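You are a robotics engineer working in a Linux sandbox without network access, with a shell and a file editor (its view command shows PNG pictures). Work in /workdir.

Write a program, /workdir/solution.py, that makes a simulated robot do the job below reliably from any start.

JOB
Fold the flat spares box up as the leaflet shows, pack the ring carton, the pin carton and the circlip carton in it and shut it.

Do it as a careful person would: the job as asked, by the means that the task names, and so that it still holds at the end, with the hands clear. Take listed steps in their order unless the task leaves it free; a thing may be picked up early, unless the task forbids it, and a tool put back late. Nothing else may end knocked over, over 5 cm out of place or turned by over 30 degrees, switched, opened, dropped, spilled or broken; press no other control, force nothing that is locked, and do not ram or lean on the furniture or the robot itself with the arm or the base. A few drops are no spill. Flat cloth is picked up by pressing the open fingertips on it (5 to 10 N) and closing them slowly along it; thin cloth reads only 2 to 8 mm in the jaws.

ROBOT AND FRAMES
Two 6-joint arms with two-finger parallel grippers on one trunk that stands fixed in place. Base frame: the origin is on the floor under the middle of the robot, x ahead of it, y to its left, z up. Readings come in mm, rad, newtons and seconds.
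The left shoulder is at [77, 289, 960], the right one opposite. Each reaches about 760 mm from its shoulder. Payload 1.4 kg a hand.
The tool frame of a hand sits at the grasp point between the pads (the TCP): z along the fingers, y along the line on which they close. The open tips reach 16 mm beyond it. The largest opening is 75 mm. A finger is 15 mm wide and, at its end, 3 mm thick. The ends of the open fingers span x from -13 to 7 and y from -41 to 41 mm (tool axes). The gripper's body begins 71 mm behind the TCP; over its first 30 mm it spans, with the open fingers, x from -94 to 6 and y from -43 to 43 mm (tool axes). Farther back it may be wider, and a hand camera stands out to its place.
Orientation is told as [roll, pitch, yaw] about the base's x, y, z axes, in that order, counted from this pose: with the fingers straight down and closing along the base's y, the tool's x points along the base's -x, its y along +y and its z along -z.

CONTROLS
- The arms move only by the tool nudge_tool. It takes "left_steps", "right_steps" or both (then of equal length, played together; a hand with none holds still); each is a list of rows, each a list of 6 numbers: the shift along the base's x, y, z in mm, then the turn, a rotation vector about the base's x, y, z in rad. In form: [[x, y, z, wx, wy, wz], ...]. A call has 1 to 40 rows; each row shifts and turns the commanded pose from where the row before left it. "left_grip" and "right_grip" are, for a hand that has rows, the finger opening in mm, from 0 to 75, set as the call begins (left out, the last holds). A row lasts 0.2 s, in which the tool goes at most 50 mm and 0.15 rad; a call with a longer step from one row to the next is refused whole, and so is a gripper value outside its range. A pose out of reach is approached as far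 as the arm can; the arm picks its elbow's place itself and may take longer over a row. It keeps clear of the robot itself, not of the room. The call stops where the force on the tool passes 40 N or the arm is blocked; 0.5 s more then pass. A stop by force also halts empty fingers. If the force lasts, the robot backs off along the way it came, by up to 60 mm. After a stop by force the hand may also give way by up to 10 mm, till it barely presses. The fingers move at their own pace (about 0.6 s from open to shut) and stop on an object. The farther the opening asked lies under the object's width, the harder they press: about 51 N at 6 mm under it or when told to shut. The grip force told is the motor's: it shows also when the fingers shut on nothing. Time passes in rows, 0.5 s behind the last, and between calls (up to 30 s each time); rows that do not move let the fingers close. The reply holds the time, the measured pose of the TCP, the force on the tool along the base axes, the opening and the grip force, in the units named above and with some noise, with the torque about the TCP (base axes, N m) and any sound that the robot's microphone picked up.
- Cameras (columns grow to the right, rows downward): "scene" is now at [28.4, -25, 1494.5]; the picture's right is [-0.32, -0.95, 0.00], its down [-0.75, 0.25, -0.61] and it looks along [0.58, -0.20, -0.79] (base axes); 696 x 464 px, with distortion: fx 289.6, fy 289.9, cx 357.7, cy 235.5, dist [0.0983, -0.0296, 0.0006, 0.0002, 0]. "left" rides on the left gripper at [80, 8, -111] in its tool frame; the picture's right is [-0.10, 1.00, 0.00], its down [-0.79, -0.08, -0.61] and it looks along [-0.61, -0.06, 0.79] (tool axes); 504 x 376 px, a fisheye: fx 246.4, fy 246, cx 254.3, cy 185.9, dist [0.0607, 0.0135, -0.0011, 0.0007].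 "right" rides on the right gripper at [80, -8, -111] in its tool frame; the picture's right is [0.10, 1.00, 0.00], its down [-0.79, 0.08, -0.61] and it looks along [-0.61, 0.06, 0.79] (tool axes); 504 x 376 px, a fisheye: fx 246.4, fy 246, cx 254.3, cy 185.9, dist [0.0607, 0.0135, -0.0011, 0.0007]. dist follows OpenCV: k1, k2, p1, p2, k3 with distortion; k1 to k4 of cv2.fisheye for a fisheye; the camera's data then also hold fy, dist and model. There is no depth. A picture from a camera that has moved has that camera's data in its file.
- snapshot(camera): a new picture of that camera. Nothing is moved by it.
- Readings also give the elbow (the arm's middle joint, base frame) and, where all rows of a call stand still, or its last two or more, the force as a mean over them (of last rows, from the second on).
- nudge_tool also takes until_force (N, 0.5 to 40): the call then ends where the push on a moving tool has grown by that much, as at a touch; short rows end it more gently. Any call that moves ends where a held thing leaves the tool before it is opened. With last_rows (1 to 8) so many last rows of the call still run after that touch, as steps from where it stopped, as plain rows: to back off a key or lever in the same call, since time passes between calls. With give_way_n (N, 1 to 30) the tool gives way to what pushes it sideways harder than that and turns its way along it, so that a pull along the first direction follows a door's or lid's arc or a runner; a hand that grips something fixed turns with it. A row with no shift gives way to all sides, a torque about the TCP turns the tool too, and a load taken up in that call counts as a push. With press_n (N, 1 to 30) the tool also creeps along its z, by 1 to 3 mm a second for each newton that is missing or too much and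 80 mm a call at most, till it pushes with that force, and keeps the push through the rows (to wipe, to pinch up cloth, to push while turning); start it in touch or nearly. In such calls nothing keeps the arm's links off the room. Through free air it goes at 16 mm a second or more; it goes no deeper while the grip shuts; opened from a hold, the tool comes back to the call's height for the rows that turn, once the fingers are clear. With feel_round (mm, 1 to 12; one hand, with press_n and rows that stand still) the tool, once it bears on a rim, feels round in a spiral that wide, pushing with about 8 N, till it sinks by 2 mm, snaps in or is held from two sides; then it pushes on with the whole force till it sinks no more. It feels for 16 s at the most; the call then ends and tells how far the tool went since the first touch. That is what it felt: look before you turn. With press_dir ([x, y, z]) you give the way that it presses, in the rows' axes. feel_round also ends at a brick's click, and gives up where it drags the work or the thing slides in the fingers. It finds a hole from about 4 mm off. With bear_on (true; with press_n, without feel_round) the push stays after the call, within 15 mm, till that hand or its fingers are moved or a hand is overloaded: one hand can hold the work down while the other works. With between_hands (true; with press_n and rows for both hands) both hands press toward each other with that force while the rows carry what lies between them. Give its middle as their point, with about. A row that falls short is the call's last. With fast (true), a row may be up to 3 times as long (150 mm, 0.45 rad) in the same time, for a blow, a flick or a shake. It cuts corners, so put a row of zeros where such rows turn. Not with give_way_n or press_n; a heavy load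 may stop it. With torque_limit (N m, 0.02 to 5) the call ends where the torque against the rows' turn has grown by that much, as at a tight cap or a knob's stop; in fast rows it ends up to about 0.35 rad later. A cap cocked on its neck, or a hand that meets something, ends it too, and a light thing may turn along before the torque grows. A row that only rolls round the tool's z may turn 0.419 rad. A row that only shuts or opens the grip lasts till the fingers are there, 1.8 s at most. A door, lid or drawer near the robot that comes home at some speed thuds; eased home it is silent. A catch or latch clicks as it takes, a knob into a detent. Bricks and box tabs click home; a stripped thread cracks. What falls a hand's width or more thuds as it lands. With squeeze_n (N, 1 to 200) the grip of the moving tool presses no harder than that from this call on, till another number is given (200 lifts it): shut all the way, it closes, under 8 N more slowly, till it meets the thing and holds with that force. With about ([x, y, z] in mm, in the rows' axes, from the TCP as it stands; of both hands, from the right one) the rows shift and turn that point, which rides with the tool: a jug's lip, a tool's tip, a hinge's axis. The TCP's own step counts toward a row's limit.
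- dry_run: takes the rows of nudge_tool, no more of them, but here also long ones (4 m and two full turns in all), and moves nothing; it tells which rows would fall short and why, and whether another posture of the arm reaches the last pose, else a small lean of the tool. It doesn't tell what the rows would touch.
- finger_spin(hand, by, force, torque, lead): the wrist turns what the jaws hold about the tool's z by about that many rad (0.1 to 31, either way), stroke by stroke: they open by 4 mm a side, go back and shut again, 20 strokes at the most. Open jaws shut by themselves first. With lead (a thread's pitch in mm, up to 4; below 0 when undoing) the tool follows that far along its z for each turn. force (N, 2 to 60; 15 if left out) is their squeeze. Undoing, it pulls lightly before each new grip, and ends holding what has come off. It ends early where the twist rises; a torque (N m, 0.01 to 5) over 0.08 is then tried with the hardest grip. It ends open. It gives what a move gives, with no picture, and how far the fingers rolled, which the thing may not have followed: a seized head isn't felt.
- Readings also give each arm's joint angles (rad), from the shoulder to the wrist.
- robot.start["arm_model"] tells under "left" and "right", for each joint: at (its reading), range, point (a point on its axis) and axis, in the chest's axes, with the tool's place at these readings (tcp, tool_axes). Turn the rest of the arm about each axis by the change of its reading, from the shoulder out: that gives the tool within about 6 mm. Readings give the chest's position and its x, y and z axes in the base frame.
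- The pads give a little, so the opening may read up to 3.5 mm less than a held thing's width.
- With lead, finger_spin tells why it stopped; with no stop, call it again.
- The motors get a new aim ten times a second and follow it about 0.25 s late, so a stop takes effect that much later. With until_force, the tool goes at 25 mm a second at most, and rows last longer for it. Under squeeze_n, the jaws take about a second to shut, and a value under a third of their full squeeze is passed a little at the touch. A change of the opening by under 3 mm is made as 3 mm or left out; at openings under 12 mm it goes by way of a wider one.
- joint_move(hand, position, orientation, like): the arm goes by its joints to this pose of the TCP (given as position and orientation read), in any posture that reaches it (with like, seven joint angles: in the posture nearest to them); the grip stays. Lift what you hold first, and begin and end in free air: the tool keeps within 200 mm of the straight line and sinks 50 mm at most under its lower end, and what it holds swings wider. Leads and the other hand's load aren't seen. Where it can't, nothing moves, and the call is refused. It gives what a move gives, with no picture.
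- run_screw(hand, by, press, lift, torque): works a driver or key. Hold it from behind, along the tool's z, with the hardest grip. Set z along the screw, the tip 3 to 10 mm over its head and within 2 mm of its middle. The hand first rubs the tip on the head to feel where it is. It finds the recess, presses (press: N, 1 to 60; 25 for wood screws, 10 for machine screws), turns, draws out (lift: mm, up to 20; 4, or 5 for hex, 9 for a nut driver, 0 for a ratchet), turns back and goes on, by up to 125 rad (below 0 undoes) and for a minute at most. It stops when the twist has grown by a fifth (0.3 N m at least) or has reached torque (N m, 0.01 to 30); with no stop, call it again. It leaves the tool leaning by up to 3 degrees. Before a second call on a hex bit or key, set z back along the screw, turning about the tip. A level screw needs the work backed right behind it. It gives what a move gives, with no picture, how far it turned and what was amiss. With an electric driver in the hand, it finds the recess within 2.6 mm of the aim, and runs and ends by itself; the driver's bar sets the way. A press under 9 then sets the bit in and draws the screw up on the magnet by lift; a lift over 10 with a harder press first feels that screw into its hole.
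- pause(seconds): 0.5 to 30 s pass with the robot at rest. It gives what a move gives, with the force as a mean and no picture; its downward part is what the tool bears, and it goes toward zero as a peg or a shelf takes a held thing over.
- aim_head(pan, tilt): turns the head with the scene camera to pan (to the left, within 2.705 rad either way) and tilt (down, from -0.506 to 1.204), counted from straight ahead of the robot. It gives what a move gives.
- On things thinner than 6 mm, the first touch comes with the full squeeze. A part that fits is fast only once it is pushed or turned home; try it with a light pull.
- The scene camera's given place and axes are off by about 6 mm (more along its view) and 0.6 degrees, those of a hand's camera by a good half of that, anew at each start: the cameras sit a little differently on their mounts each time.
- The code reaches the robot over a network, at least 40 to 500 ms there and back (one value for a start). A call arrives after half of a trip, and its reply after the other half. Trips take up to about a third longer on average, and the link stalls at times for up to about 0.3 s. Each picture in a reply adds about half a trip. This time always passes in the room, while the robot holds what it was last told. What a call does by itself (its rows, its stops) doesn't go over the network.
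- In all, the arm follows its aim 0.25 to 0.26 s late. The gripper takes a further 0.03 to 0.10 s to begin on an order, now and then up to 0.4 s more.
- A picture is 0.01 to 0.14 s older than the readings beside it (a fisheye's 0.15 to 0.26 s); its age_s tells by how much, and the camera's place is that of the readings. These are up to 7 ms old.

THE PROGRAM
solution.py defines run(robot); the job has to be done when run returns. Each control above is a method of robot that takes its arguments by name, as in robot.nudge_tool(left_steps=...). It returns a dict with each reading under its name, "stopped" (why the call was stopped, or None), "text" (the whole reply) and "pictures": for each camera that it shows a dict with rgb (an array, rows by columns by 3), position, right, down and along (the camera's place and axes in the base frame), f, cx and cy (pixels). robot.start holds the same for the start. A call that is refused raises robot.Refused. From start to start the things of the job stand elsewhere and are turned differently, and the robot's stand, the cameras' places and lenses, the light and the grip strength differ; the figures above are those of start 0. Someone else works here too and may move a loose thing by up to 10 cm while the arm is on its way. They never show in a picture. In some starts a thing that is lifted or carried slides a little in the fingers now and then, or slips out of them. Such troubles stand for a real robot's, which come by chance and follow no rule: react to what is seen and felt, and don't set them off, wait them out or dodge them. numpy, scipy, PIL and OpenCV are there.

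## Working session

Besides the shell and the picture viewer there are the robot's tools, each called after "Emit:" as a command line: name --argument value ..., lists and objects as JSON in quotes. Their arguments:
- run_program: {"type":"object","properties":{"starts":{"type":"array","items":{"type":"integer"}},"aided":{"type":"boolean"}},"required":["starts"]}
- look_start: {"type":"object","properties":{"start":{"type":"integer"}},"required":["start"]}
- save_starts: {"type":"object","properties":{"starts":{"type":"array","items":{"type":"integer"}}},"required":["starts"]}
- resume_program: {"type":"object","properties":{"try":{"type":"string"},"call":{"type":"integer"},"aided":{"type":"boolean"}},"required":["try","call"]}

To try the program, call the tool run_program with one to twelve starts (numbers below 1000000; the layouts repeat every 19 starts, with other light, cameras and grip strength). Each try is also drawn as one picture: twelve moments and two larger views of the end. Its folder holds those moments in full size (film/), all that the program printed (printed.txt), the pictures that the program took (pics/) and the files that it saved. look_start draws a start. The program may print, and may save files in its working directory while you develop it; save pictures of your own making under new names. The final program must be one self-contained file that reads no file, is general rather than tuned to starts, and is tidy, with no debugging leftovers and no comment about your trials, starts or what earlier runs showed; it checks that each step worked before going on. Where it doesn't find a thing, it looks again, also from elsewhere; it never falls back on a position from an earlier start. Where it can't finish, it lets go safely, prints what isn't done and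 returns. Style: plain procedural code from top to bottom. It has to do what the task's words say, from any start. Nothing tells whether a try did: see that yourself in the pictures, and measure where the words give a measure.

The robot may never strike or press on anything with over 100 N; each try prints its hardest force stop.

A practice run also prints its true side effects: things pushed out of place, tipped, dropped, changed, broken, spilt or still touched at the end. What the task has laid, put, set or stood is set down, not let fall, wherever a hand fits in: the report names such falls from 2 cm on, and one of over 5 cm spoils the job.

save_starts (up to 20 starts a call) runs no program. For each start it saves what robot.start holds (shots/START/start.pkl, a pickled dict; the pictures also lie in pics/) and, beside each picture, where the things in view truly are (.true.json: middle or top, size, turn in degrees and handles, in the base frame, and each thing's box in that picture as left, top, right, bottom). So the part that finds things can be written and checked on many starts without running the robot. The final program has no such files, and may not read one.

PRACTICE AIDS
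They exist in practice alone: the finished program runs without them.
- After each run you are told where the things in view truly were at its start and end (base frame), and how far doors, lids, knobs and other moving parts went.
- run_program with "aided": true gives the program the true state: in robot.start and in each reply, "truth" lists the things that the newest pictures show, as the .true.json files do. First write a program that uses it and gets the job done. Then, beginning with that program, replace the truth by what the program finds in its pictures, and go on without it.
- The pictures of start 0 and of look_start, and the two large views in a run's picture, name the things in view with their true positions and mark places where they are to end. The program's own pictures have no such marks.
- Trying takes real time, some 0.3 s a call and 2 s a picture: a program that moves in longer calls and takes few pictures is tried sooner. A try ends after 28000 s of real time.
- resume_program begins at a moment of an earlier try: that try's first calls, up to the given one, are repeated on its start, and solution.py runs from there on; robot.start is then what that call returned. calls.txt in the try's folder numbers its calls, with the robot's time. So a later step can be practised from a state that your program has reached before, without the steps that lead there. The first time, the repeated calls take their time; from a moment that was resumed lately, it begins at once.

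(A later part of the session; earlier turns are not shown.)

Emit:
resume_program --try "097_start71" --call 348 --aided true

```text
start 71: the program ran to its end; ended at 1421 s after 373 calls; force stops 0; side effects: none; picture: runs/099_start71/film.png
truly, at the start (base frame, mm): flat spares box middle [301.0, 43.0, 741.0], turned 7.0 degrees; ring carton middle [238.0, -277.0, 749.0], turned -94.0 degrees; flat spares box inside top [301.0, 45.0, 743.0], turned 7.0 degrees; pin carton middle [200.0, -173.0, 750.0], turned 138.0 degrees; circlip carton middle [333.0, -280.0, 749.0], turned -172.0 degrees; flat spares box front wall middle [312.0, -52.0, 741.0], turned to -0.0 degrees (shut 90.0, open 0.0); flat spares box left side middle [181.0, 29.0, 741.0], turned to 0.0 degrees (shut 90.0, open 0.0); flat spares box wall top middle [315.0, -79.0, 741.0], turned to -0.0 degrees (shut 90.0, open 0.0); flat spares box back wall middle [290.0, 138.0, 741.0], turned to -0.0 degrees (shut 90.0, open 0.0); flat spares box left front ear middle [192.0, -68.0, 741.0], turned to -0.0 degrees (shut 90.0, open 0.0); flat spares box inner wall middle [318.0, -106.0, 741.0], turned to -0.0 degrees (shut 90.0, open 0.0); flat spares box left back ear middle [170.0, 124.0, 741.0], turned to 0.0 degrees (shut 90.0, open 0.0); flat spares box right side middle [421.0, 57.0, 741.0], turned to 0.0 degrees (shut 90.0, open 0.0); flat spares box right front ear middle [432.0, -40.0, 741.0], turned to -0.0 degrees (shut 90.0, open 0.0); flat spares box right back ear middle [410.0, 151.0, 741.0], turned to 0.0 degrees (shut 90.0, open 0.0); flat spares box lid middle [280.0, 228.0, 741.0], turned to -0.0 degrees (shut 90.0, open 0.0)
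truly, at the end (base frame, mm): flat spares box middle [341.0, 51.0, 742.0], turned 13.0 degrees; ring carton middle [238.0, -277.0, 749.0], turned -94.0 degrees; flat spares box inside top [340.0, 53.0, 743.0], turned 13.0 degrees; pin carton middle [200.0, -173.0, 750.0], turned 138.0 degrees; circlip carton middle [333.0, -280.0, 749.0], turned -172.0 degrees; flat spares box lid flap middle [280.0, 316.0, 741.0], turned to 0.0 degrees (shut 90.0, open 0.0); flat spares box lid middle [299.0, 233.0, 741.0], turned to -0.0 degrees (shut 90.0, open 0.0); flat spares box right lid wing middle [406.0, 260.0, 742.0], turned to 0.1 degrees (shut 90.0, open 0.0); flat spares box left lid wing middle [191.0, 211.0, 742.0], turned to 0.0 degrees (shut 90.0, open 0.0); flat spares box right back ear middle [398.0, 139.0, 770.0], turned to 79.0 degrees (shut 90.0, open 0.0); flat spares box back wall middle [320.0, 144.0, 742.0], turned to 0.0 degrees (shut 90.0, open 0.0); flat spares box left back ear middle [251.0, 106.0, 770.0], turned to 78.2 degrees (shut 90.0, open 0.0); flat spares box wall top middle [363.0, -46.0, 785.0], turned to 24.9 degrees (shut 90.0, open 0.0); flat spares box right side middle [440.0, 74.0, 765.0], turned to 78.3 degrees (shut 90.0, open 0.0); flat spares box inner wall middle [358.0, -26.0, 800.0], turned to 68.8 degrees (shut 90.0, open 0.0); flat spares box left front ear middle [286.0, -37.0, 771.0], turned to 80.2 degrees (shut 90.0, open 0.0)
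truly, parts that move: flat spares box front wall turns from 90 (shut) to 0 (open) degrees: -0 at the start, -0 to 97.8 on the way, 56 at the end; flat spares box left side turns from 90 (shut) to 0 (open) degrees: 0 at the start, 0 to 92.2 on the way, 78.7 at the end; flat spares box wall top turns from 90 (shut) to 0 (open) degrees: -0 at the start, -0 to 57.1 on the way, 24.9 at the end; flat spares box back wall turns from 90 (shut) to 0 (open) degrees: -0 at the start, -0 to -0 on the way, 0 at the end; flat spares box left front ear turns from 90 (shut) to 0 (open) degrees: -0 at the start, -0 to 124.4 on the way, 80.2 at the end; flat spares box inner wall turns from 90 (shut) to 0 (open) degrees: -0 at the start, -0 to 123.3 on the way, 68.8 at the end; flat spares box left back ear turns from 90 (shut) to 0 (open) degrees: 0 at the start, 0 to 78.3 on the way, 78.2 at the end; flat spares box right side turns from 90 (shut) to 0 (open) degrees: 0 at the start, 0 to 91.2 on the way, 78.3 at the end
```

```bash
cd /workdir; R=$(ls runs | tail -1); grep -v '^$' runs/$R/out.txt | cut -c1-150 | head -90
```

```text
--- lock_front at call 348, clock 731
 348 >> roll inner: r 0.1/1.4 at 12 z [   0.   -0. -100.] hold [ 0. 40.] [-18. -57. -80.] var 0.0 1s
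 354 r 65/116 86/99 113/116 box 348 44 y14 (-3 +1 +0) s- 79/92MISS fe- 80/105MISS be- 78 s+ 78 fe+ 80 be+ 79 fr 56/53 rim 19/57MISS in 67/30MISS
       lean [ 12.  -93.8  60.2] [0, 0, 0] at [ 12.7 -93.6  59.8] 
       lean [ 12.  -91.8  52.2] [0, 0, -2] at [ 13.2 -92.2  52.1]  fr 53 rim 22 in 82
       lean [ 12.  -79.8  55.4] [0, 2.5, -3] at [ 13.7 -74.2  55.4]  fe- 89 fe+ 91 fr 72 in 77
       lean [ 12.  -67.5  55.8] [0, 3, -5] at [ 13.7 -60.9  55. ]  fe- 106 fe+ 108 fr 85
       lean [ 12.  -55.4  53.6] [0, 2.5, -9] at [ 12.3 -54.2  53.1]  s- 83 fe- 115 s+ 83 fe+ 117 fr 93 in 73
       lean [ 12. -58.  46.] [0, 0, -15] at [ 11.  -50.7  53.8]  rim 25
       lean [ 12. -58.  46.] [0, 0, -20] at [ 10.4 -51.4  53.4] 
       lean [ 12. -58.  46.] [0, 0, -24] at [  8.5 -51.6  51.8]  rim 29
       lean [ 12. -60.  54.] [0, 0, 0] at [ 13.1 -63.5  55.9]  s- 79 fe- 86 s+ 79 fe+ 85 fr 73 rim 21
       lean [ 12. -76.  84.] [0, 0, 0] at [ 11.7 -77.   85. ]  fe- 80 fe+ 80 fr 56 in 67
 370 r 58/114 88/99 109/115 box 348 44 y14 (-3 +1 +0) s- 79/92MISS fe- 80/105MISS rim 19/54MISS in 67/32MISS
 370 >> roll inner: r 0.0/0.6 at 0 z [   0.   -0. -100.] hold [ 0. 40.] [0. 0. 0.] var 0.0 1s
 374 r 53/105 88/99 109/114 box 348 44 y14 (-3 +1 +0) s- 79/92MISS fe- 80/105MISS rim 19/53MISS in 67/33MISS
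       pushed 100% 6.0 N  s- 82 fe- 115 s+ 82 fe+ 117 fr 93 in 75
       lean [  0.  -39.   59.9] [0, 0.7, -1.2] at [  0.1 -39.3  56.9]  s- 79 fe- 86 s+ 79 fe+ 86 fr 76 in 78
       lean [  0.  -37.   49.9] [0, 0, -6] at [  0.9 -30.9  47.3]  s- 83 fe- 98 s+ 83 fe+ 100 fr 86 in 84
       lean [  0.  -39.   46.9] [0, -2.5, -14] at [ -2.2 -36.7  23.9]  fe- 89 fe+ 89 rim 25 in 107
       lean [  0. -46.  27.] [0, -4, -4] at [ -1.  -42.   17.8]  fr 89 rim 30 in 112
 394 !! the box does not look as it should  s- 79 fe- 80 s+ 78 fe+ 80 fr 56 rim 24 in 73
 394 r 57/77 box 348 43 y14 (-3 +2 +0) s- 79/88 fe- 80/90 s+ 78/88 fe+ 80/90 fr 56/90MISS rim 24/78MISS in 73/101MISS
 402 A 202/204 box 346 45 y14 (-3 +0 +0) fe- 80/90 rim 24/60MISS in 73/40MISS
 402 >> roll inner: r 0.0/1.4 at 0 z [   0.   -0. -100.] hold [ 0. 40.] [-18. -57. -80.] var 0.0 1s
 409 r 62/107 87/98 108/110 box 346 44 y14 (-3 +2 +0) s- 79/92MISS fe- 80/87 rim 24/58MISS in 73/40MISS
       lean [  0.  -91.4  59.3] [0, 0, 0] at [ -0.4 -91.1  57.7] 
       lean [  0.  -89.4  51.3] [0, 0, -2] at [  2.  -90.2  53.7]  in 79
       lean [ -0.  -78.1  53.9] [0, 2.5, -3] at [  1.9 -76.8  55.5]  fe- 93 fe+ 94 fr 68
       lean [  0.  -66.5  54.1] [0, 3, -5] at [  1.7 -62.   54.8]  s- 82 fe- 112 s+ 82 fe+ 114 fr 83 in 75
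       lean [ -0.  -55.1  51.8] [0, 2.5, -9] at [ -0.2 -55.   53.2]  s- 86 fe- 123 s+ 87 fe+ 124 fr 92 rim 27
       lean [  0. -58.  46.] [0, 0, -15] at [ -0.1 -51.7  53.7]  rim 30 in 71
       lean [  0. -58.  46.] [0, 0, -20] at [ -2.3 -51.2  52.4]  rim 34 in 67
       lean [  0. -58.  46.] [0, 0, -24] at [ -2.6 -51.2  51.5]  s+ 89
       lean [  0. -60.  54.] [0, 0, 0] at [ -0.9 -62.4  53.4]  s- 80 fe- 87 s+ 80 fe+ 87 fr 78 rim 28 in 73
       lean [  0. -76.  84.] [0, 0, 0] at [ -0.1 -76.1  85.2]  fe- 80 fe+ 80 fr 56 rim 24
 425 r 64/107 89/98 106/110 box 346 44 y14 (-3 +1 +0) s- 79/92MISS fe- 80/86 rim 24/56MISS in 73/40MISS
 425 >> roll inner: r 0.6/1.8 at -12 z [   0.   -0. -100.] hold [ 0. 40.] [0. 0. 0.] var 0.5 1s
 429 r 68/116 89/98 102/106 box 346 44 y14 (-2 +1 +0) s- 79/92MISS rim 24/55MISS in 73/42MISS
       pushed 85% 6.8 N  s- 86 fe- 120 s+ 86 fe+ 122 fr 92
       lean [-12.  -39.   59.7] [0, 0.7, -1.2] at [-10.8 -41.4  59.2]  s- 79 fe- 82 s+ 79 fe+ 82 fr 60
       lean [-12.  -37.   49.7] [0, 0, -6] at [-16.9 -39.2  33.7]  fr 56
       lean [-12.  -39.   46.7] [0, -2.5, -14] at [-17.3 -57.2  21.8] 
       lean [-12. -46.  27.] [0, -4, -4] at [-20.4 -71.9  11.9]  fe- 77 fe+ 77 fr 48
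   [443] stopped in row 3 (right hand): the held thing left the tool; the commanded pose is now the measured one
 448 !! the inner wall was not caught  s- 74 fe- 82 s+ 73 fe+ 82 fr 68 in 52
   [451] left hand out of reach, approached as far as the arm can: row 2 (row 2: the arm would meet the other arm; short by 7.0 mm and 0.017 rad)
   [452] left hand out of reach, approached as far as the arm can: row 1 (row 1: the arm would meet the other arm; short by 21.0 mm and 0.087 rad)
   [453] left hand out of reach, approached as far as the arm can: row 1 (row 1: the arm would meet the other arm; short by 8.0 mm and 0.035 rad)
 453 !! the left hand was stopped on its way  fe- 77 fe+ 76 fr 56 rim 20 in 42
   [454] left hand out of reach, approached as far as the arm can: row 1 (row 1: the arm would meet the other arm; short by 23.0 mm and 0.017 rad)
 460 A 205/212 box 347 44 y14 (-3 +1 +0) fe- 77/106MISS rim 20/53MISS in 42/14MISS
 460 >> roll inner: r 0.1/1.4 at 12 z [   0.   -0. -100.] hold [ 0. 40.] [-18. -57. -80.] var 0.0 1s
 466 r 56/111 72/90 114/125 box 347 44 y14 (-3 +1 +0) s- 74/89MISS fe- 77/105MISS rim 20/51MISS in 42/15MISS
       lean [ 12.  -96.   62.7] [0, 0, 0] at [ 10.5 -99.   60.8] 
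       lean [ 12.  -94.   54.7] [0, 0, -2] at [  9.9 -98.3  56.1]  rim 23 in 52
       lean [ 12.  -81.9  58.2] [0, 2.5, -3] at [ 11.  -75.3  59.8]  fe- 85 fe+ 86 fr 76 rim 26
       lean [ 12.  -69.4  59.1] [0, 3, -5] at [ 10.8 -63.3  59.4]  fe- 100 fe+ 102 fr 87
       lean [ 12.  -57.   57.3] [0, 2.5, -9] at [ 10.7 -55.3  57.3]  s- 76 fe- 112 s+ 76 fe+ 114 fr 95
       lean [ 12. -58.  46.] [0, 0, -15] at [  8.1 -52.7  57.9] 
       lean [ 12. -58.  46.] [0, 0, -20] at [  6.1 -52.8  56.2]  rim 32
       lean [ 12. -58.  46.] [0, 0, -24] at [  6.1 -52.4  55.4]  s- 80 fe- 116 s+ 80 fe+ 117 rim 36
       lean [ 12. -60.  54.] [0, 0, 0] at [ 10.1 -60.7  56. ]  fe- 90 fe+ 90 fr 87 in 58
       lean [ 12. -76.  84.] [0, 0, 0] at [ 10.3 -79.1  84.9]  fe- 81 fe+ 81 fr 58 rim 20 in 43
 482 r 48/111 70/87 99/101 box 347 44 y14 (-4 +1 +0) s- 79/89 fe- 80/106MISS rim 20/49MISS in 42/11MISS
 482 >> roll inner: r 0.5/2.2 at 0 z [-13.  -0. -99.] hold [ 0. 40.] [0. 0. 0.] var 1.0 1s
 486 r 67/140 74/91 105/110 box 347 44 y14 (-3 +1 +0) s- 79/90 fe- 80/106MISS rim 20/49MISS in 42/11MISS
       pushed 98% 5.3 N  fe- 98 fe+ 100 fr 92 in 68
       lean [  0. -39.  67.] [0, 0.7, -1.2] at [ -1.3 -40.5  64.7]  fe- 88 fe+ 88 fr 82 in 60
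       lean [  0.  -37.   58.3] [0, 0, -6] at [  0.7 -34.8  52.7]  fe- 95 fe+ 95 fr 87 rim 25 in 73
       lean [  0. -39.  53.] [0, -2.5, -14] at [ -1.2 -32.5  46.4]  in 78
       lean [  0. -46.  27.] [0, -4, -4] at [ -0.5 -47.1  18.7]  s- 86 fe- 90 s+ 86 fe+ 90 rim 45 in 108
 510 !! the box does not look as it should  s- 79 fe- 80 s+ 78 fe+ 80 fr 56 rim 25 in 68
 510 r 62/84 box 347 44 y14 (-3 +1 +0) s- 79/88 fe- 80/90 s+ 78/88 fe+ 80/90 fr 56/90MISS rim 25/78MISS in 68/101MISS
 518 A 166/166 box 345 47 y14 (-3 +1 +0) fe- 80/90 rim 25/61MISS in 68/38MISS
 518 >> roll inner: r 0.0/1.4 at 0 z [   0.   -0. -100.] hold [ 0. 40.] [-18. -57. -80.] var 0.0 1s
 524 r 76/121 88/98 81/84 box 345 47 y14 (-3 +1 +0) rim 25/59MISS in 68/37MISS
       lean [  0. -92.  59.] [0, 0, 0] at [ -1.8 -94.   56.1] 
       lean [  0. -90.  51.] [0, 0, -2] at [ -1.2 -93.6  52.1]  in 75
       lean [ -0.  -78.5  53.8] [0, 2.5, -3] at [ -0.4 -75.5  55.1]  fe- 94 fe+ 96 fr 72 rim 28
       lean [ -0.  -66.7  54.1] [0, 3, -5] at [ -0.8 -61.8  54.7]  fe- 112 s+ 81 fe+ 113 fr 86 in 70
       lean [  0.  -55.1  51.7] [0, 2.5, -9] at [ -1.1 -55.8  53.2]  s- 84 fe- 119 s+ 84 fr 92
       lean [  0. -58.  46.] [0, 0, -15] at [ -2.6 -53.9  54.1]  rim 33 in 64
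       lean [  0. -58.  46.] [0, 0, -20] at [ -3.4 -53.1  53.7]  fe+ 105 rim 37
       lean [  0. -58.  46.] [0, 0, -24] at [ -5.4 -53.4  50.8]  s- 88
       lean [  0. -60.  54.] [0, 0, 0] at [  1.4 -62.8  57.4]  s- 79 fe- 84 s+ 79 fe+ 84 fr 67 rim 28 in 71
       lean [  0. -76.  84.] [0, 0, 0] at [ -0.4 -75.1  86.5]  fe- 80 fe+ 80 fr 56 rim 26 in 68
 540 r 85/131 89/98 79/82 box 345 47 y14 (-3 +1 +0) rim 26/56MISS in 68/36MISS
 540 >> roll inner: r 0.7/2.7 at 12 z [   0.   -0. -100.] hold [-32.  40.] [ -9. -30. -95.] var 1.5 1s
 548 r 45/98 116/132 90/91 box 343 50 y14 (-2 -0 -0) rim 26/56MISS in 68/37MISS
```

```bash
cd /workdir; sed -n '1,190p' src/f_clear.py; sed -n '205,215p' src/f_clear.py
```

```text
# ---------------------------------------------------------------- keeping clear

FINGER_BALLS = np.array([[x, y, z, r] for xs, y, z, r in (
    ((-4, 3), 1.4, 13, 3), ((-8.5, -2.5, 3.5), 1.9, 7, 3.5), ((-13.5, -5.5, 3), 3, 0, 4.5),
    ((-20.5, -9, 2.5), 4.2, -9, 5.5), ((-28, -13, 2), 5.8, -20, 7), ((-39.5, -19.5, 0.5), 8.3, -34, 9.5),
    ((-63, -42, -21, -1.5), 12, -51, 13)) for x in xs])
BODY_BALLS = np.array([[x, y, -79, 18] for x in (-78, -52, -26, -1) for y in (-31, 0, 31)]
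                      + [[-44, 0, z, 36] for z in (-115, -150, -180)]
                      + [[88, 0, -122, 32], [50, 0, -120, 13], [22, 0, -120, 16]])
# Rows: the joint at which a link begins, a share of its length, the radius, and a shift along the wrist's axis.
LINK_BALLS = np.array([[3, 1, 32, 85], [3, 1, 33, 45], [3, 0.5, 42, 0], [3, 0, 45, 0], [2, 0.85, 42, 0],
                       [2, 0.65, 45, 0], [2, 0.45, 50, 0], [2, 0.22, 60, 0], [2, 0, 68, 0], [1, 0.7, 48, 0],
                       [1, 0.45, 48, 0]])
RADII = np.concatenate([FINGER_BALLS[:, 3], FINGER_BALLS[:, 3], BODY_BALLS[:, 3], LINK_BALLS[:, 2]])
FINGER_SIDE = np.repeat([1, -1, 0], [len(FINGER_BALLS)] * 2 + [len(BODY_BALLS) + len(LINK_BALLS)])
NEAR_TIP = np.concatenate([FINGER_BALLS[:, 2] > -12] * 2 + [np.zeros(len(BODY_BALLS) + len(LINK_BALLS), bool)])
CAMERA_BALL = 2 * len(FINGER_BALLS) + len(BODY_BALLS) - 3
COARSE = ~NEAR_TIP | (RADII == 4.5)
SHELF_POSE, SHELF_HALF = (np.array([0.0, 0.0, 852.0]), np.eye(3)), np.array([168.0, 425.0, 28.0])
WIDE, PINCH_OPENING = 75.0, 38.0


def arm_balls(hand, q, position, rot, opening):
    """Middles of the balls that cover a hand at these poses, and its arm."""
    fingers = [FINGER_BALLS[:, :3] * [1, side, 1] for side in (1, -1)]
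    spread = (rot[..., 1] * np.asarray(opening)[..., None] / 2)[..., None, :] * FINGER_SIDE[:-len(LINK_BALLS), None]
    points, axes = chain(hand, q)[2:]
    first, share = LINK_BALLS[:, 0].astype(int), LINK_BALLS[:, 1:2]
    links = points[..., first, :] * (1 - share) + points[..., first + 1, :] * share + axes[..., 4:5, :] * LINK_BALLS[:, 3:]
    return np.concatenate([position[..., None, :] + spread + turned(rot, np.vstack(fingers + [BODY_BALLS[:, :3]])), links], -2)


def present_balls(job, hand):
    arm = job.arms[hand]
    return arm_balls(hand, arm.q, *tool_pose(job, hand), arm.opening)


def shelf_gaps(balls):
    gaps = block_gaps(SHELF_POSE, SHELF_HALF, balls) - RADII - 6
    gaps[..., -2:] = np.inf
    return gaps


def room_gaps(job, balls):
    """Each ball's distance from the table, the robot's shelf, the leaflet and the loose cartons."""
    gaps = np.minimum(shelf_gaps(balls) + RADII, thing_gaps(job, balls))
    own_arm = np.linalg.norm(balls[..., -6:, :] - balls[..., CAMERA_BALL, None, :], axis=-1) - RADII[-6:]
    gaps[..., CAMERA_BALL] = np.minimum(gaps[..., CAMERA_BALL], own_arm.min(-1, initial=999))
    return np.minimum(gaps, np.where(NEAR_TIP, np.inf, balls[..., 2] - job.x[2] - HALF_CARD)) - RADII


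def card_gaps(poses, balls, touched=(), touching=NEAR_TIP):
    """Each ball's distance from the raised panels. Balls marked in touching may meet the touched ones;
    a name with ~ before it is left out altogether."""
    gaps = np.full(balls.shape[:-1], 99.0)
    heights = balls[..., 2] - RADII
    for panel, pose in zip(PANELS, poses):
        top = (panel.corners @ pose[1][2, :2]).max() + pose[0][2]
        if top > poses[0][0][2] + 2 and "~" + panel.name not in touched:
            near = (heights < top + 25) & ~(touching & (panel.name in touched))
            gaps[near] = np.minimum(gaps[near], panel_distance(panel, pose, balls[near]))
    return np.where(gaps < 99, gaps - RADII, gaps)


def arms_gap(balls, others):
    """Least distance of each set of balls from the sets of the other arm."""
    a = balls[..., COARSE, :].astype(np.float32)
    b = others[..., COARSE, :].reshape(-1, 3).astype(np.float32)
    squares = (a * a).sum(-1)[..., None] + (b * b).sum(-1) - 2 * a @ b.T
    gaps = np.sqrt(np.maximum(squares, 0)) - np.resize(RADII[COARSE], len(b)).astype(np.float32)
    return (gaps.min(-1) - RADII[COARSE]).min(-1)


def crowding(gap, least, ample):
    """A cost that is 0 for an ample gap, 1 for the least that will do, and soon far more below it."""
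    short = np.maximum(ample - gap, 0) / (ample - least)
    return short ** 2 + 30 * np.maximum(short - 1, 0)


def aimed_balls(hand, q, forces, opening):
    """The balls where the motors aim while they push, which the robot keeps clear of itself, and the joints' room."""
    aims = q + push_offset(hand, q, forces)
    return arm_balls(hand, aims, *chain(hand, aims)[:2], opening), np.minimum(aims - JOINT_LOW, JOINT_HIGH - aims).min(-1)


def path_costs(job, hand, positions, rots, opening, stages, forces, touched=(), touching=NEAR_TIP):
    """Rates candidate paths (first axis). stages has the panels' poses at each step (second axis)."""
    q, room = motor_joints(job, hand, positions, rots)
    costs = crowding(room.min(1), 0.06, 0.35) + 40 * (np.abs(np.diff(q, axis=1)) > 1.2).any((1, 2))
    keep = np.flatnonzero(costs < 6)
    balls = arm_balls(hand, q[keep], positions[keep], rots[keep], opening)
    gaps = room_gaps(job, balls)
    for k, poses in enumerate(stages):
        gaps[:, k] = np.minimum(gaps[:, k], card_gaps(poses, balls[:, k], touched, touching))
    costs = costs[keep] + crowding((gaps / np.where(FINGER_SIDE != 0, 1.0, 2.0)).min((1, 2), initial=99), 3, 10)
    keep, balls, costs = keep[costs < 8], balls[costs < 8], costs[costs < 8]
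    aimed, room = aimed_balls(hand, q[keep], np.broadcast_to(forces, q.shape[:2] + np.shape(forces)[-1:])[keep], opening)
    costs += crowding(room.min(1), 0.03, 0.12) + crowding(shelf_gaps(aimed).min((1, 2), initial=99), 6, 22)
    costs += crowding(MOST_LEAD - lead_size(aimed[..., 0, :] - balls[..., 0, :]).max(1, initial=0), -8, 20)
    costs += job.variety * job.random.random(len(costs))
    return SimpleNamespace(keep=keep, costs=costs, balls=balls, aimed=aimed)


def hand_gaps(job, hand, q, opening, poses):
    """The balls of a free hand at these joint positions, and its clearance at each."""
    position, rot = true_chain(job, hand, q, 0.0)[:2]
    balls = arm_balls(hand, q, position, rot, opening)
    gaps = np.minimum(room_gaps(job, balls), card_gaps(poses, balls)).min(1)
    gaps = np.minimum(gaps, (balls[:, NEAR_TIP, 2].min(1) - table_height(job) - 6))
    if job.arms[hand].load is not None:
        load = position[:, None] + turned(rot, job.arms[hand].load)
        apart = [panel_distance(panel, pose, load) for panel, pose in zip(PANELS, poses)]
        gaps = np.minimum(gaps, np.min(apart + [thing_gaps(job, load), load[..., 2] - table_height(job)], (0, 2)))
    other = job.arms[OTHER[hand]]
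    aimed = aimed_balls(OTHER[hand], other.aim, np.zeros(3), other.opening)[0]
    return balls, np.minimum(gaps, arms_gap(balls, np.array([present_balls(job, OTHER[hand]), aimed])) - 12)


def random_step(job, hand, q):
    """Joint positions near q, more often higher up and nearer to where the hand parks."""
    random = job.random
    position, rot = true_chain(job, hand, q, 0.0)[:2]
    home = motor_joints(job, hand, *park_pose(hand))[0]
    way = (EZ * random.uniform(0.2, 1) + unit((ARM_BASE[hand] - position) * [1, 1, 0]) * random.uniform(0, 0.7)
           + random.normal(0, 0.35, 3) * [1, 1, 0])
    step, room = motor_joints(job, hand, position + random.uniform(20, 110) * way, rot)
    if room < 0.1 or random.random() < 0.3:
        step = q + (home - q) * random.uniform(0, 0.5, 6) + random.normal(0, 0.08, 6) - [0, 0.1, 0, 0, 0, 0]
    return np.clip(step, JOINT_LOW + [0.1, 0.1, 0.45, 0.1, 0.1, 0.1], JOINT_HIGH - 0.1)


def find_route(job, hand, goal, opening, detour):
    """Joint positions through which the hand gets clear of everything to the joints goal."""
    start, poses = job.arms[hand].q, present_panels(job)
    ends, end_gaps = hand_gaps(job, hand, np.array([start, goal]), opening, poses)

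    def clear(a, b, slack):
        balls, gaps = hand_gaps(job, hand, np.linspace(a, b, int(np.abs(b - a).max() / 0.04) + 2), opening, poses)
        need = np.linalg.norm(balls[:, None] - ends, axis=-1).max(-1) * 0.2 + np.minimum(end_gaps, 15) - 3
        return (gaps >= np.minimum(need.min(1), 18) - slack).all()

    trees, route = ([[start]], [[goal]]), [start, goal]
    for attempt in range(1200):
        slack = attempt / 100
        if attempt == 0 and not detour and clear(start, goal, slack):
            break
        tree, other = trees[attempt % 2], trees[1 - attempt % 2]
        branch = tree[job.random.integers(len(tree))]
        step = random_step(job, hand, branch[-1])
        if clear(branch[-1], step, slack):
            tree.append(branch + [step])
            meeting = other[job.random.integers(len(other) // 2, len(other))]
            if clear(step, meeting[-1], slack):
                route = (tree[-1] + meeting[::-1])[::1 - 2 * (attempt % 2)]
                break
    else:
        raise Failed(f"no clear way was found for the {hand} hand")
    short = [0, 1] if detour else [0]
    while short[-1] < len(route) - 1:
        short.append(next((k for k in range(len(route) - 1, short[-1] + 1, -1)
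                           if clear(route[short[-1]], route[k], slack)), short[-1] + 1))
    return [route[k] for k in short]


def route_poses(job, hand, route):
    """Poses along a route of joint positions, one for each row, that slow down toward its end."""
    fine = np.concatenate([np.linspace(a, b, 30) for a, b in zip(route, route[1:])])
    tips = chain(hand, fine)[0]
    length = np.r_[0, np.cumsum(np.maximum(np.abs(np.diff(fine, axis=0)).max(1) / 0.1,
                                           np.linalg.norm(np.diff(tips, axis=0), axis=1) / 34) + 1e-6)]
    share = np.sin(np.linspace(0, 1.25, int(length[-1] * 1.2) + 3)[1:]) / np.sin(1.25)
    q = np.stack([np.interp(share * length[-1], length, fine[:, j]) for j in range(6)], 1)
    return true_chain(job, hand, q, 0.0)[:2]


def travel(job, hand, pose, grip=None):
    """Takes a free hand to a pose by a clear route, and by another if the robot declines the first."""
    goal, room = motor_joints(job, hand, *pose)
    if room < -0.03:
        raise Failed(f"the {hand} hand cannot reach where it is needed")
    for attempt in range(3):
        opening = job.arms[hand].opening
        route = find_route(job, hand, goal, opening if grip is None else max(grip, opening), attempt)
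        stopped = follow(job, {hand: route_poses(job, hand, route)}, {hand: grip}, free=True)
        if not stopped:
            return
        if stopped != "out of reach":
            break
    raise Failed(f"the {hand} hand was stopped on its way")

            follow(job, {hand: line(tool_pose(job, hand), goal, 12)}, free=True)
            return


def park(job, hand):
    if job.arms[hand].holds is not None:
        stand_off(job, hand)
    if np.linalg.norm(tool_pose(job, hand)[0] - park_pose(hand)[0]) > 40:
        travel(job, hand, park_pose(hand))
```

```bash
cd /workdir; cat src/h_hold.py
```

```text
# ---------------------------------------------------------------- holding the box down

HOLD_FORCE = 16.0
HOLD_SPOTS = {"floor": grid_points([-64, -32, 0, 32, 64], [-40, -20, 0, 20, 40], [HALF_CARD]),
              "front": grid_points([-50, -25, 0, 25, 50], [-68], [24]),
              "rim": grid_points([-50, -25, 0, 25, 50], [-69], [49.6])}
NO_PLAN = SimpleNamespace(total=14.0)


def claw_points(opening, sides=(1, -1)):
    """Points along the edges of the fingers' ends."""
    z = np.r_[np.arange(16, 6, -0.5), np.arange(6, -26, -1.5)]
    back, front, thick = (np.interp(-z, -FINGER[:, 0], FINGER[:, k]) for k in (1, 2, 3))
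    edges = [np.stack([x, y, z], 1) for x in (back, front) for y in (0 * thick, thick)]
    edges += [np.array([[x, y, 16] for x in np.linspace(-5, 6, 12) for y in (0, 1.25, 2.5)])]
    return np.vstack([(np.vstack(edges) + [0, opening / 2, 0]) * [1, side, 1] for side in sides])


def lowest_point(rot, opening=0.0):
    """The tool's point that is lowest at each of these rotations."""
    points = claw_points(opening)
    points = points[points[:, 2] == 16]
    return points[turned(rot, points)[..., 2].argmin(-1)]


def hold_choices(job, hand, support, stages):
    """Ways in which the hand could press on the floor, or pinch the front wall, while the box goes through stages."""
    spots = HOLD_SPOTS[support]
    point = in_box(job, spots)
    if support == "floor":
        toward = bearing(hand, point.mean(0))
        twist, lean, sideways = grid_points([-1.5, -1, -0.5, 0, 0.5, 1, 1.5], [0, 0.2, 0.4, 0.55, 0.7, 0.85],
                                            [-0.5, -0.25, 0, 0.25, 0.5]).T
        rots = hand_rotation(toward + twist, np.hypot(lean, sideways), toward + np.arctan2(sideways, lean))
        square = tool_choices(box_heading(job, EY), [-24, -12, 0, 12, 24], np.arange(-36, 37, 12), [90, 270])
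        rots, twist = np.concatenate([rots, square]), np.r_[twist, np.ones(len(square))]
        opening, force, touched, awkward = 0, HOLD_FORCE, (), 0.03 * twist ** 2
    elif support == "rim":
        rots = tool_choices(box_heading(job, EY), [14, 22, 30, 38], np.arange(-36, 37, 12), [90, 270])
        opening, force, touched, awkward = 0, HOLD_FORCE, FRONT_PANELS, 0
    else:
        rots = tool_choices(box_heading(job, EY), [0], np.arange(-40, 41, 10), [90, 270])
        opening, force, touched, awkward = PINCH_OPENING, HOLD_FORCE / 2, FRONT_PANELS, 0
    positions = point[:, None] - np.einsum("nij,nj->ni", rots, lowest_point(rots))
    spot, pick = np.divmod(np.arange(len(spots) * len(rots)), len(rots))
    rated = path_costs(job, hand, positions.reshape(-1, 1, 3), rots[pick][:, None], opening, [], -force * EZ)
    spot, pick = spot[rated.keep], pick[rated.keep]
    choices = SimpleNamespace(spots=spots[spot], rots=rots[pick], balls=rated.balls[:, 0], aimed=rated.aimed[:, 0],
                              costs=rated.costs + 0.4 + (1 + rots[:, 2, 2] + awkward)[pick])
    arm = job.arms[hand]
    if arm.holds is not None and np.linalg.norm(spots - arm.holds, axis=1).min() < 1:
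        present = dict(spots=arm.holds, rots=np.zeros((3, 3)), balls=present_balls(job, hand), costs=job.variety,
                       aimed=aimed_balls(hand, arm.aim, np.zeros(3), 0)[0])
        for key, value in present.items():
            setattr(choices, key, np.concatenate([getattr(choices, key), [value]]))
    gaps = card_gaps(stages[0], choices.balls, touched, FINGER_SIDE != 0)
    for poses in stages[1:]:
        still = ["~" + p.name for p, a, b in zip(PANELS, poses, stages[0]) if np.allclose(a[1], b[1])]
        gaps = np.minimum(gaps, card_gaps(poses, choices.balls, [*touched, *still], FINGER_SIDE != 0))
    choices.costs += crowding((gaps / np.where(FINGER_SIDE != 0, 1.0, 1.5)).min(-1, initial=99), 4, 14)
    return choices


def hold_strain(job, spots, points, forces):
    """How near the floor, held at each of the spots, comes to tipping or turning under forces at points."""
    box = box_pose(job.x)
    points, forces = local(box, points), forces @ box[1]
    down = HOLD_FORCE - forces[:, 2]
    centres = (HOLD_FORCE * spots[:, None] - forces[:, 2:] * points + forces * points[:, 2:]) / down[:, None]
    twists = np.cross(points - spots[:, None], forces)[..., 2] / down
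    return (crowding(-outside(PANELS[0], centres).max(1), 5, 45)
            + 0.5 * (np.abs(twists).max(1) / 20) ** 2)


def best_few(rated, count):
    """Indices into rated of its cheapest candidates whose hands lie well apart."""
    costs, picks = rated.costs.copy(), []
    body = rated.balls[:, rated.balls.shape[1] // 2, [CAMERA_BALL, CAMERA_BALL - 1]].reshape(len(costs), 6)
    while len(picks) < count and len(costs) and costs.min() < 10:
        picks.append(costs.argmin())
        costs[np.linalg.norm(body - body[picks[-1]], axis=1) < 75] = np.inf
    return picks


def retry_cost(job, hand, at, rot):
    """What it costs to go about a move as in the attempts that failed."""
    return sum(0.4 * np.array_equal(failed.at, at) + 0.4 * (np.linalg.norm(turn_between(failed.rot, rot)) < 0.3)
               for failed in job.tried if failed.hand == hand)


def pair_up(job, options, support, stages):
    """Picks the best of the working hand's options that leaves the other hand a way to hold the support down."""
    choices, best = {}, NO_PLAN
    for option in options:
        option.cost += retry_cost(job, option.hand, option.at, option.rot)
    for option in sorted(options, key=lambda o: o.cost):
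        if option.cost >= best.total:
            break
        helper = OTHER[option.hand]
        if helper not in choices:
            choices[helper] = hold_choices(job, helper, support, stages)
        holds = choices[helper]
        if len(holds.costs) == 0:
            continue
        costs = holds.costs + (support == "floor") * hold_strain(job, holds.spots, option.points, option.forces)
        for few in np.array_split(np.argsort(costs)[:720], 12):
            few = few[option.cost + costs[few] < best.total]
            if len(few) == 0:
                break
            totals = option.cost + costs[few] + crowding(arms_gap(holds.balls[few], option.balls), 20, 50)
            few, totals = few[totals < best.total], totals[totals < best.total]
            totals += crowding(arms_gap(holds.aimed[few], option.aimed), 14, 30)
            if len(few) and totals.min() < best.total:
                pick, best = few[totals.argmin()], option
                best.total, best.support, best.spot, best.hold_rot = totals.min(), support, holds.spots[pick], holds.rots[pick]
    return best


def press_down(job, hand, spot, rot):
    """Holds the box down with the shut fingers of one hand."""
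    tip = lowest_point(rot)
    if job.arms[hand].holds is not None:
        stand_off(job, hand)
    travel(job, hand, at_tip(in_box(job, spot) + 22 * EZ, rot, tip), 0)
    if spot[2] > HALF_CARD:
        glance(job, hand)
        settle(job, hand, at_tip(in_box(job, spot) + 16 * EZ, rot, tip), tip)
    path = line(tool_pose(job, hand), at_tip(in_box(job, spot), rot, tip), tip=tip, rows=4)
    path = joined(path, *[(path[0][-1:], path[1][-1:])] * 7)
    job.arms[hand].holds = spot
    rising = [0, 0, 0, 0.03, 0.08, 0.15, 0.3, 0.5, 0.7, 0.87, 1]
    if follow(job, {hand: path}, pushes={hand: np.outer(rising, -HOLD_FORCE * EZ)}):
        raise Failed(f"the {hand} hand could not hold the box down")


def pinch_wall(job, hand, spot, rot):
    """Takes a standing wall between the jaws."""
    tip = lowest_point(rot) * [1, 0, 1]
    if job.arms[hand].holds is not None:
        stand_off(job, hand)
    pose = at_tip(in_box(job, spot), rot, tip)
    travel(job, hand, (pose[0] - rot[:, 2] * 45 / -rot[2, 2], rot), PINCH_OPENING)
    glance(job, hand)
    slide(job, hand, at_tip(in_box(job, spot), rot, tip), 12)
    job.arms[hand].holds = spot
    thinnest, thickest = (5, 14) if job.locked else (0.7, 6)
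    if not thinnest < shut_jaws(job, hand, 32) < thickest:
        raise Failed(f"the {hand} hand missed a wall of the box")


def make_room(job, hand, pose):
    """Parks the other hand if it is in the way of this pose."""
    balls = arm_balls(hand, motor_joints(job, hand, *pose)[0], *pose, 0)
    if arms_gap(balls, present_balls(job, OTHER[hand])) < 45:
        park(job, OTHER[hand])


def take_hold(job, plan):
    """Puts the helping hand where the plan wants it, if it is not there yet."""
    helper = OTHER[plan.hand]
    if job.arms[plan.hand].holds is not None:
        stand_off(job, plan.hand)
    if not plan.hold_rot.any():
        return
    make_room(job, helper, at_tip(in_box(job, plan.spot), plan.hold_rot))
    if plan.support == "front":
        pinch_wall(job, helper, plan.spot, plan.hold_rot)
        through(job, helper, [tool_pose(job, helper)[0] - EZ] * 4, plan.hold_rot, np.zeros(3),
                np.outer([0.1, 0.2, 0.35, 0.5], -HOLD_FORCE * EZ))
    else:
        press_down(job, helper, plan.spot, plan.hold_rot)
    job.arms[helper].hold_aim = job.arms[helper].aim.copy()
```

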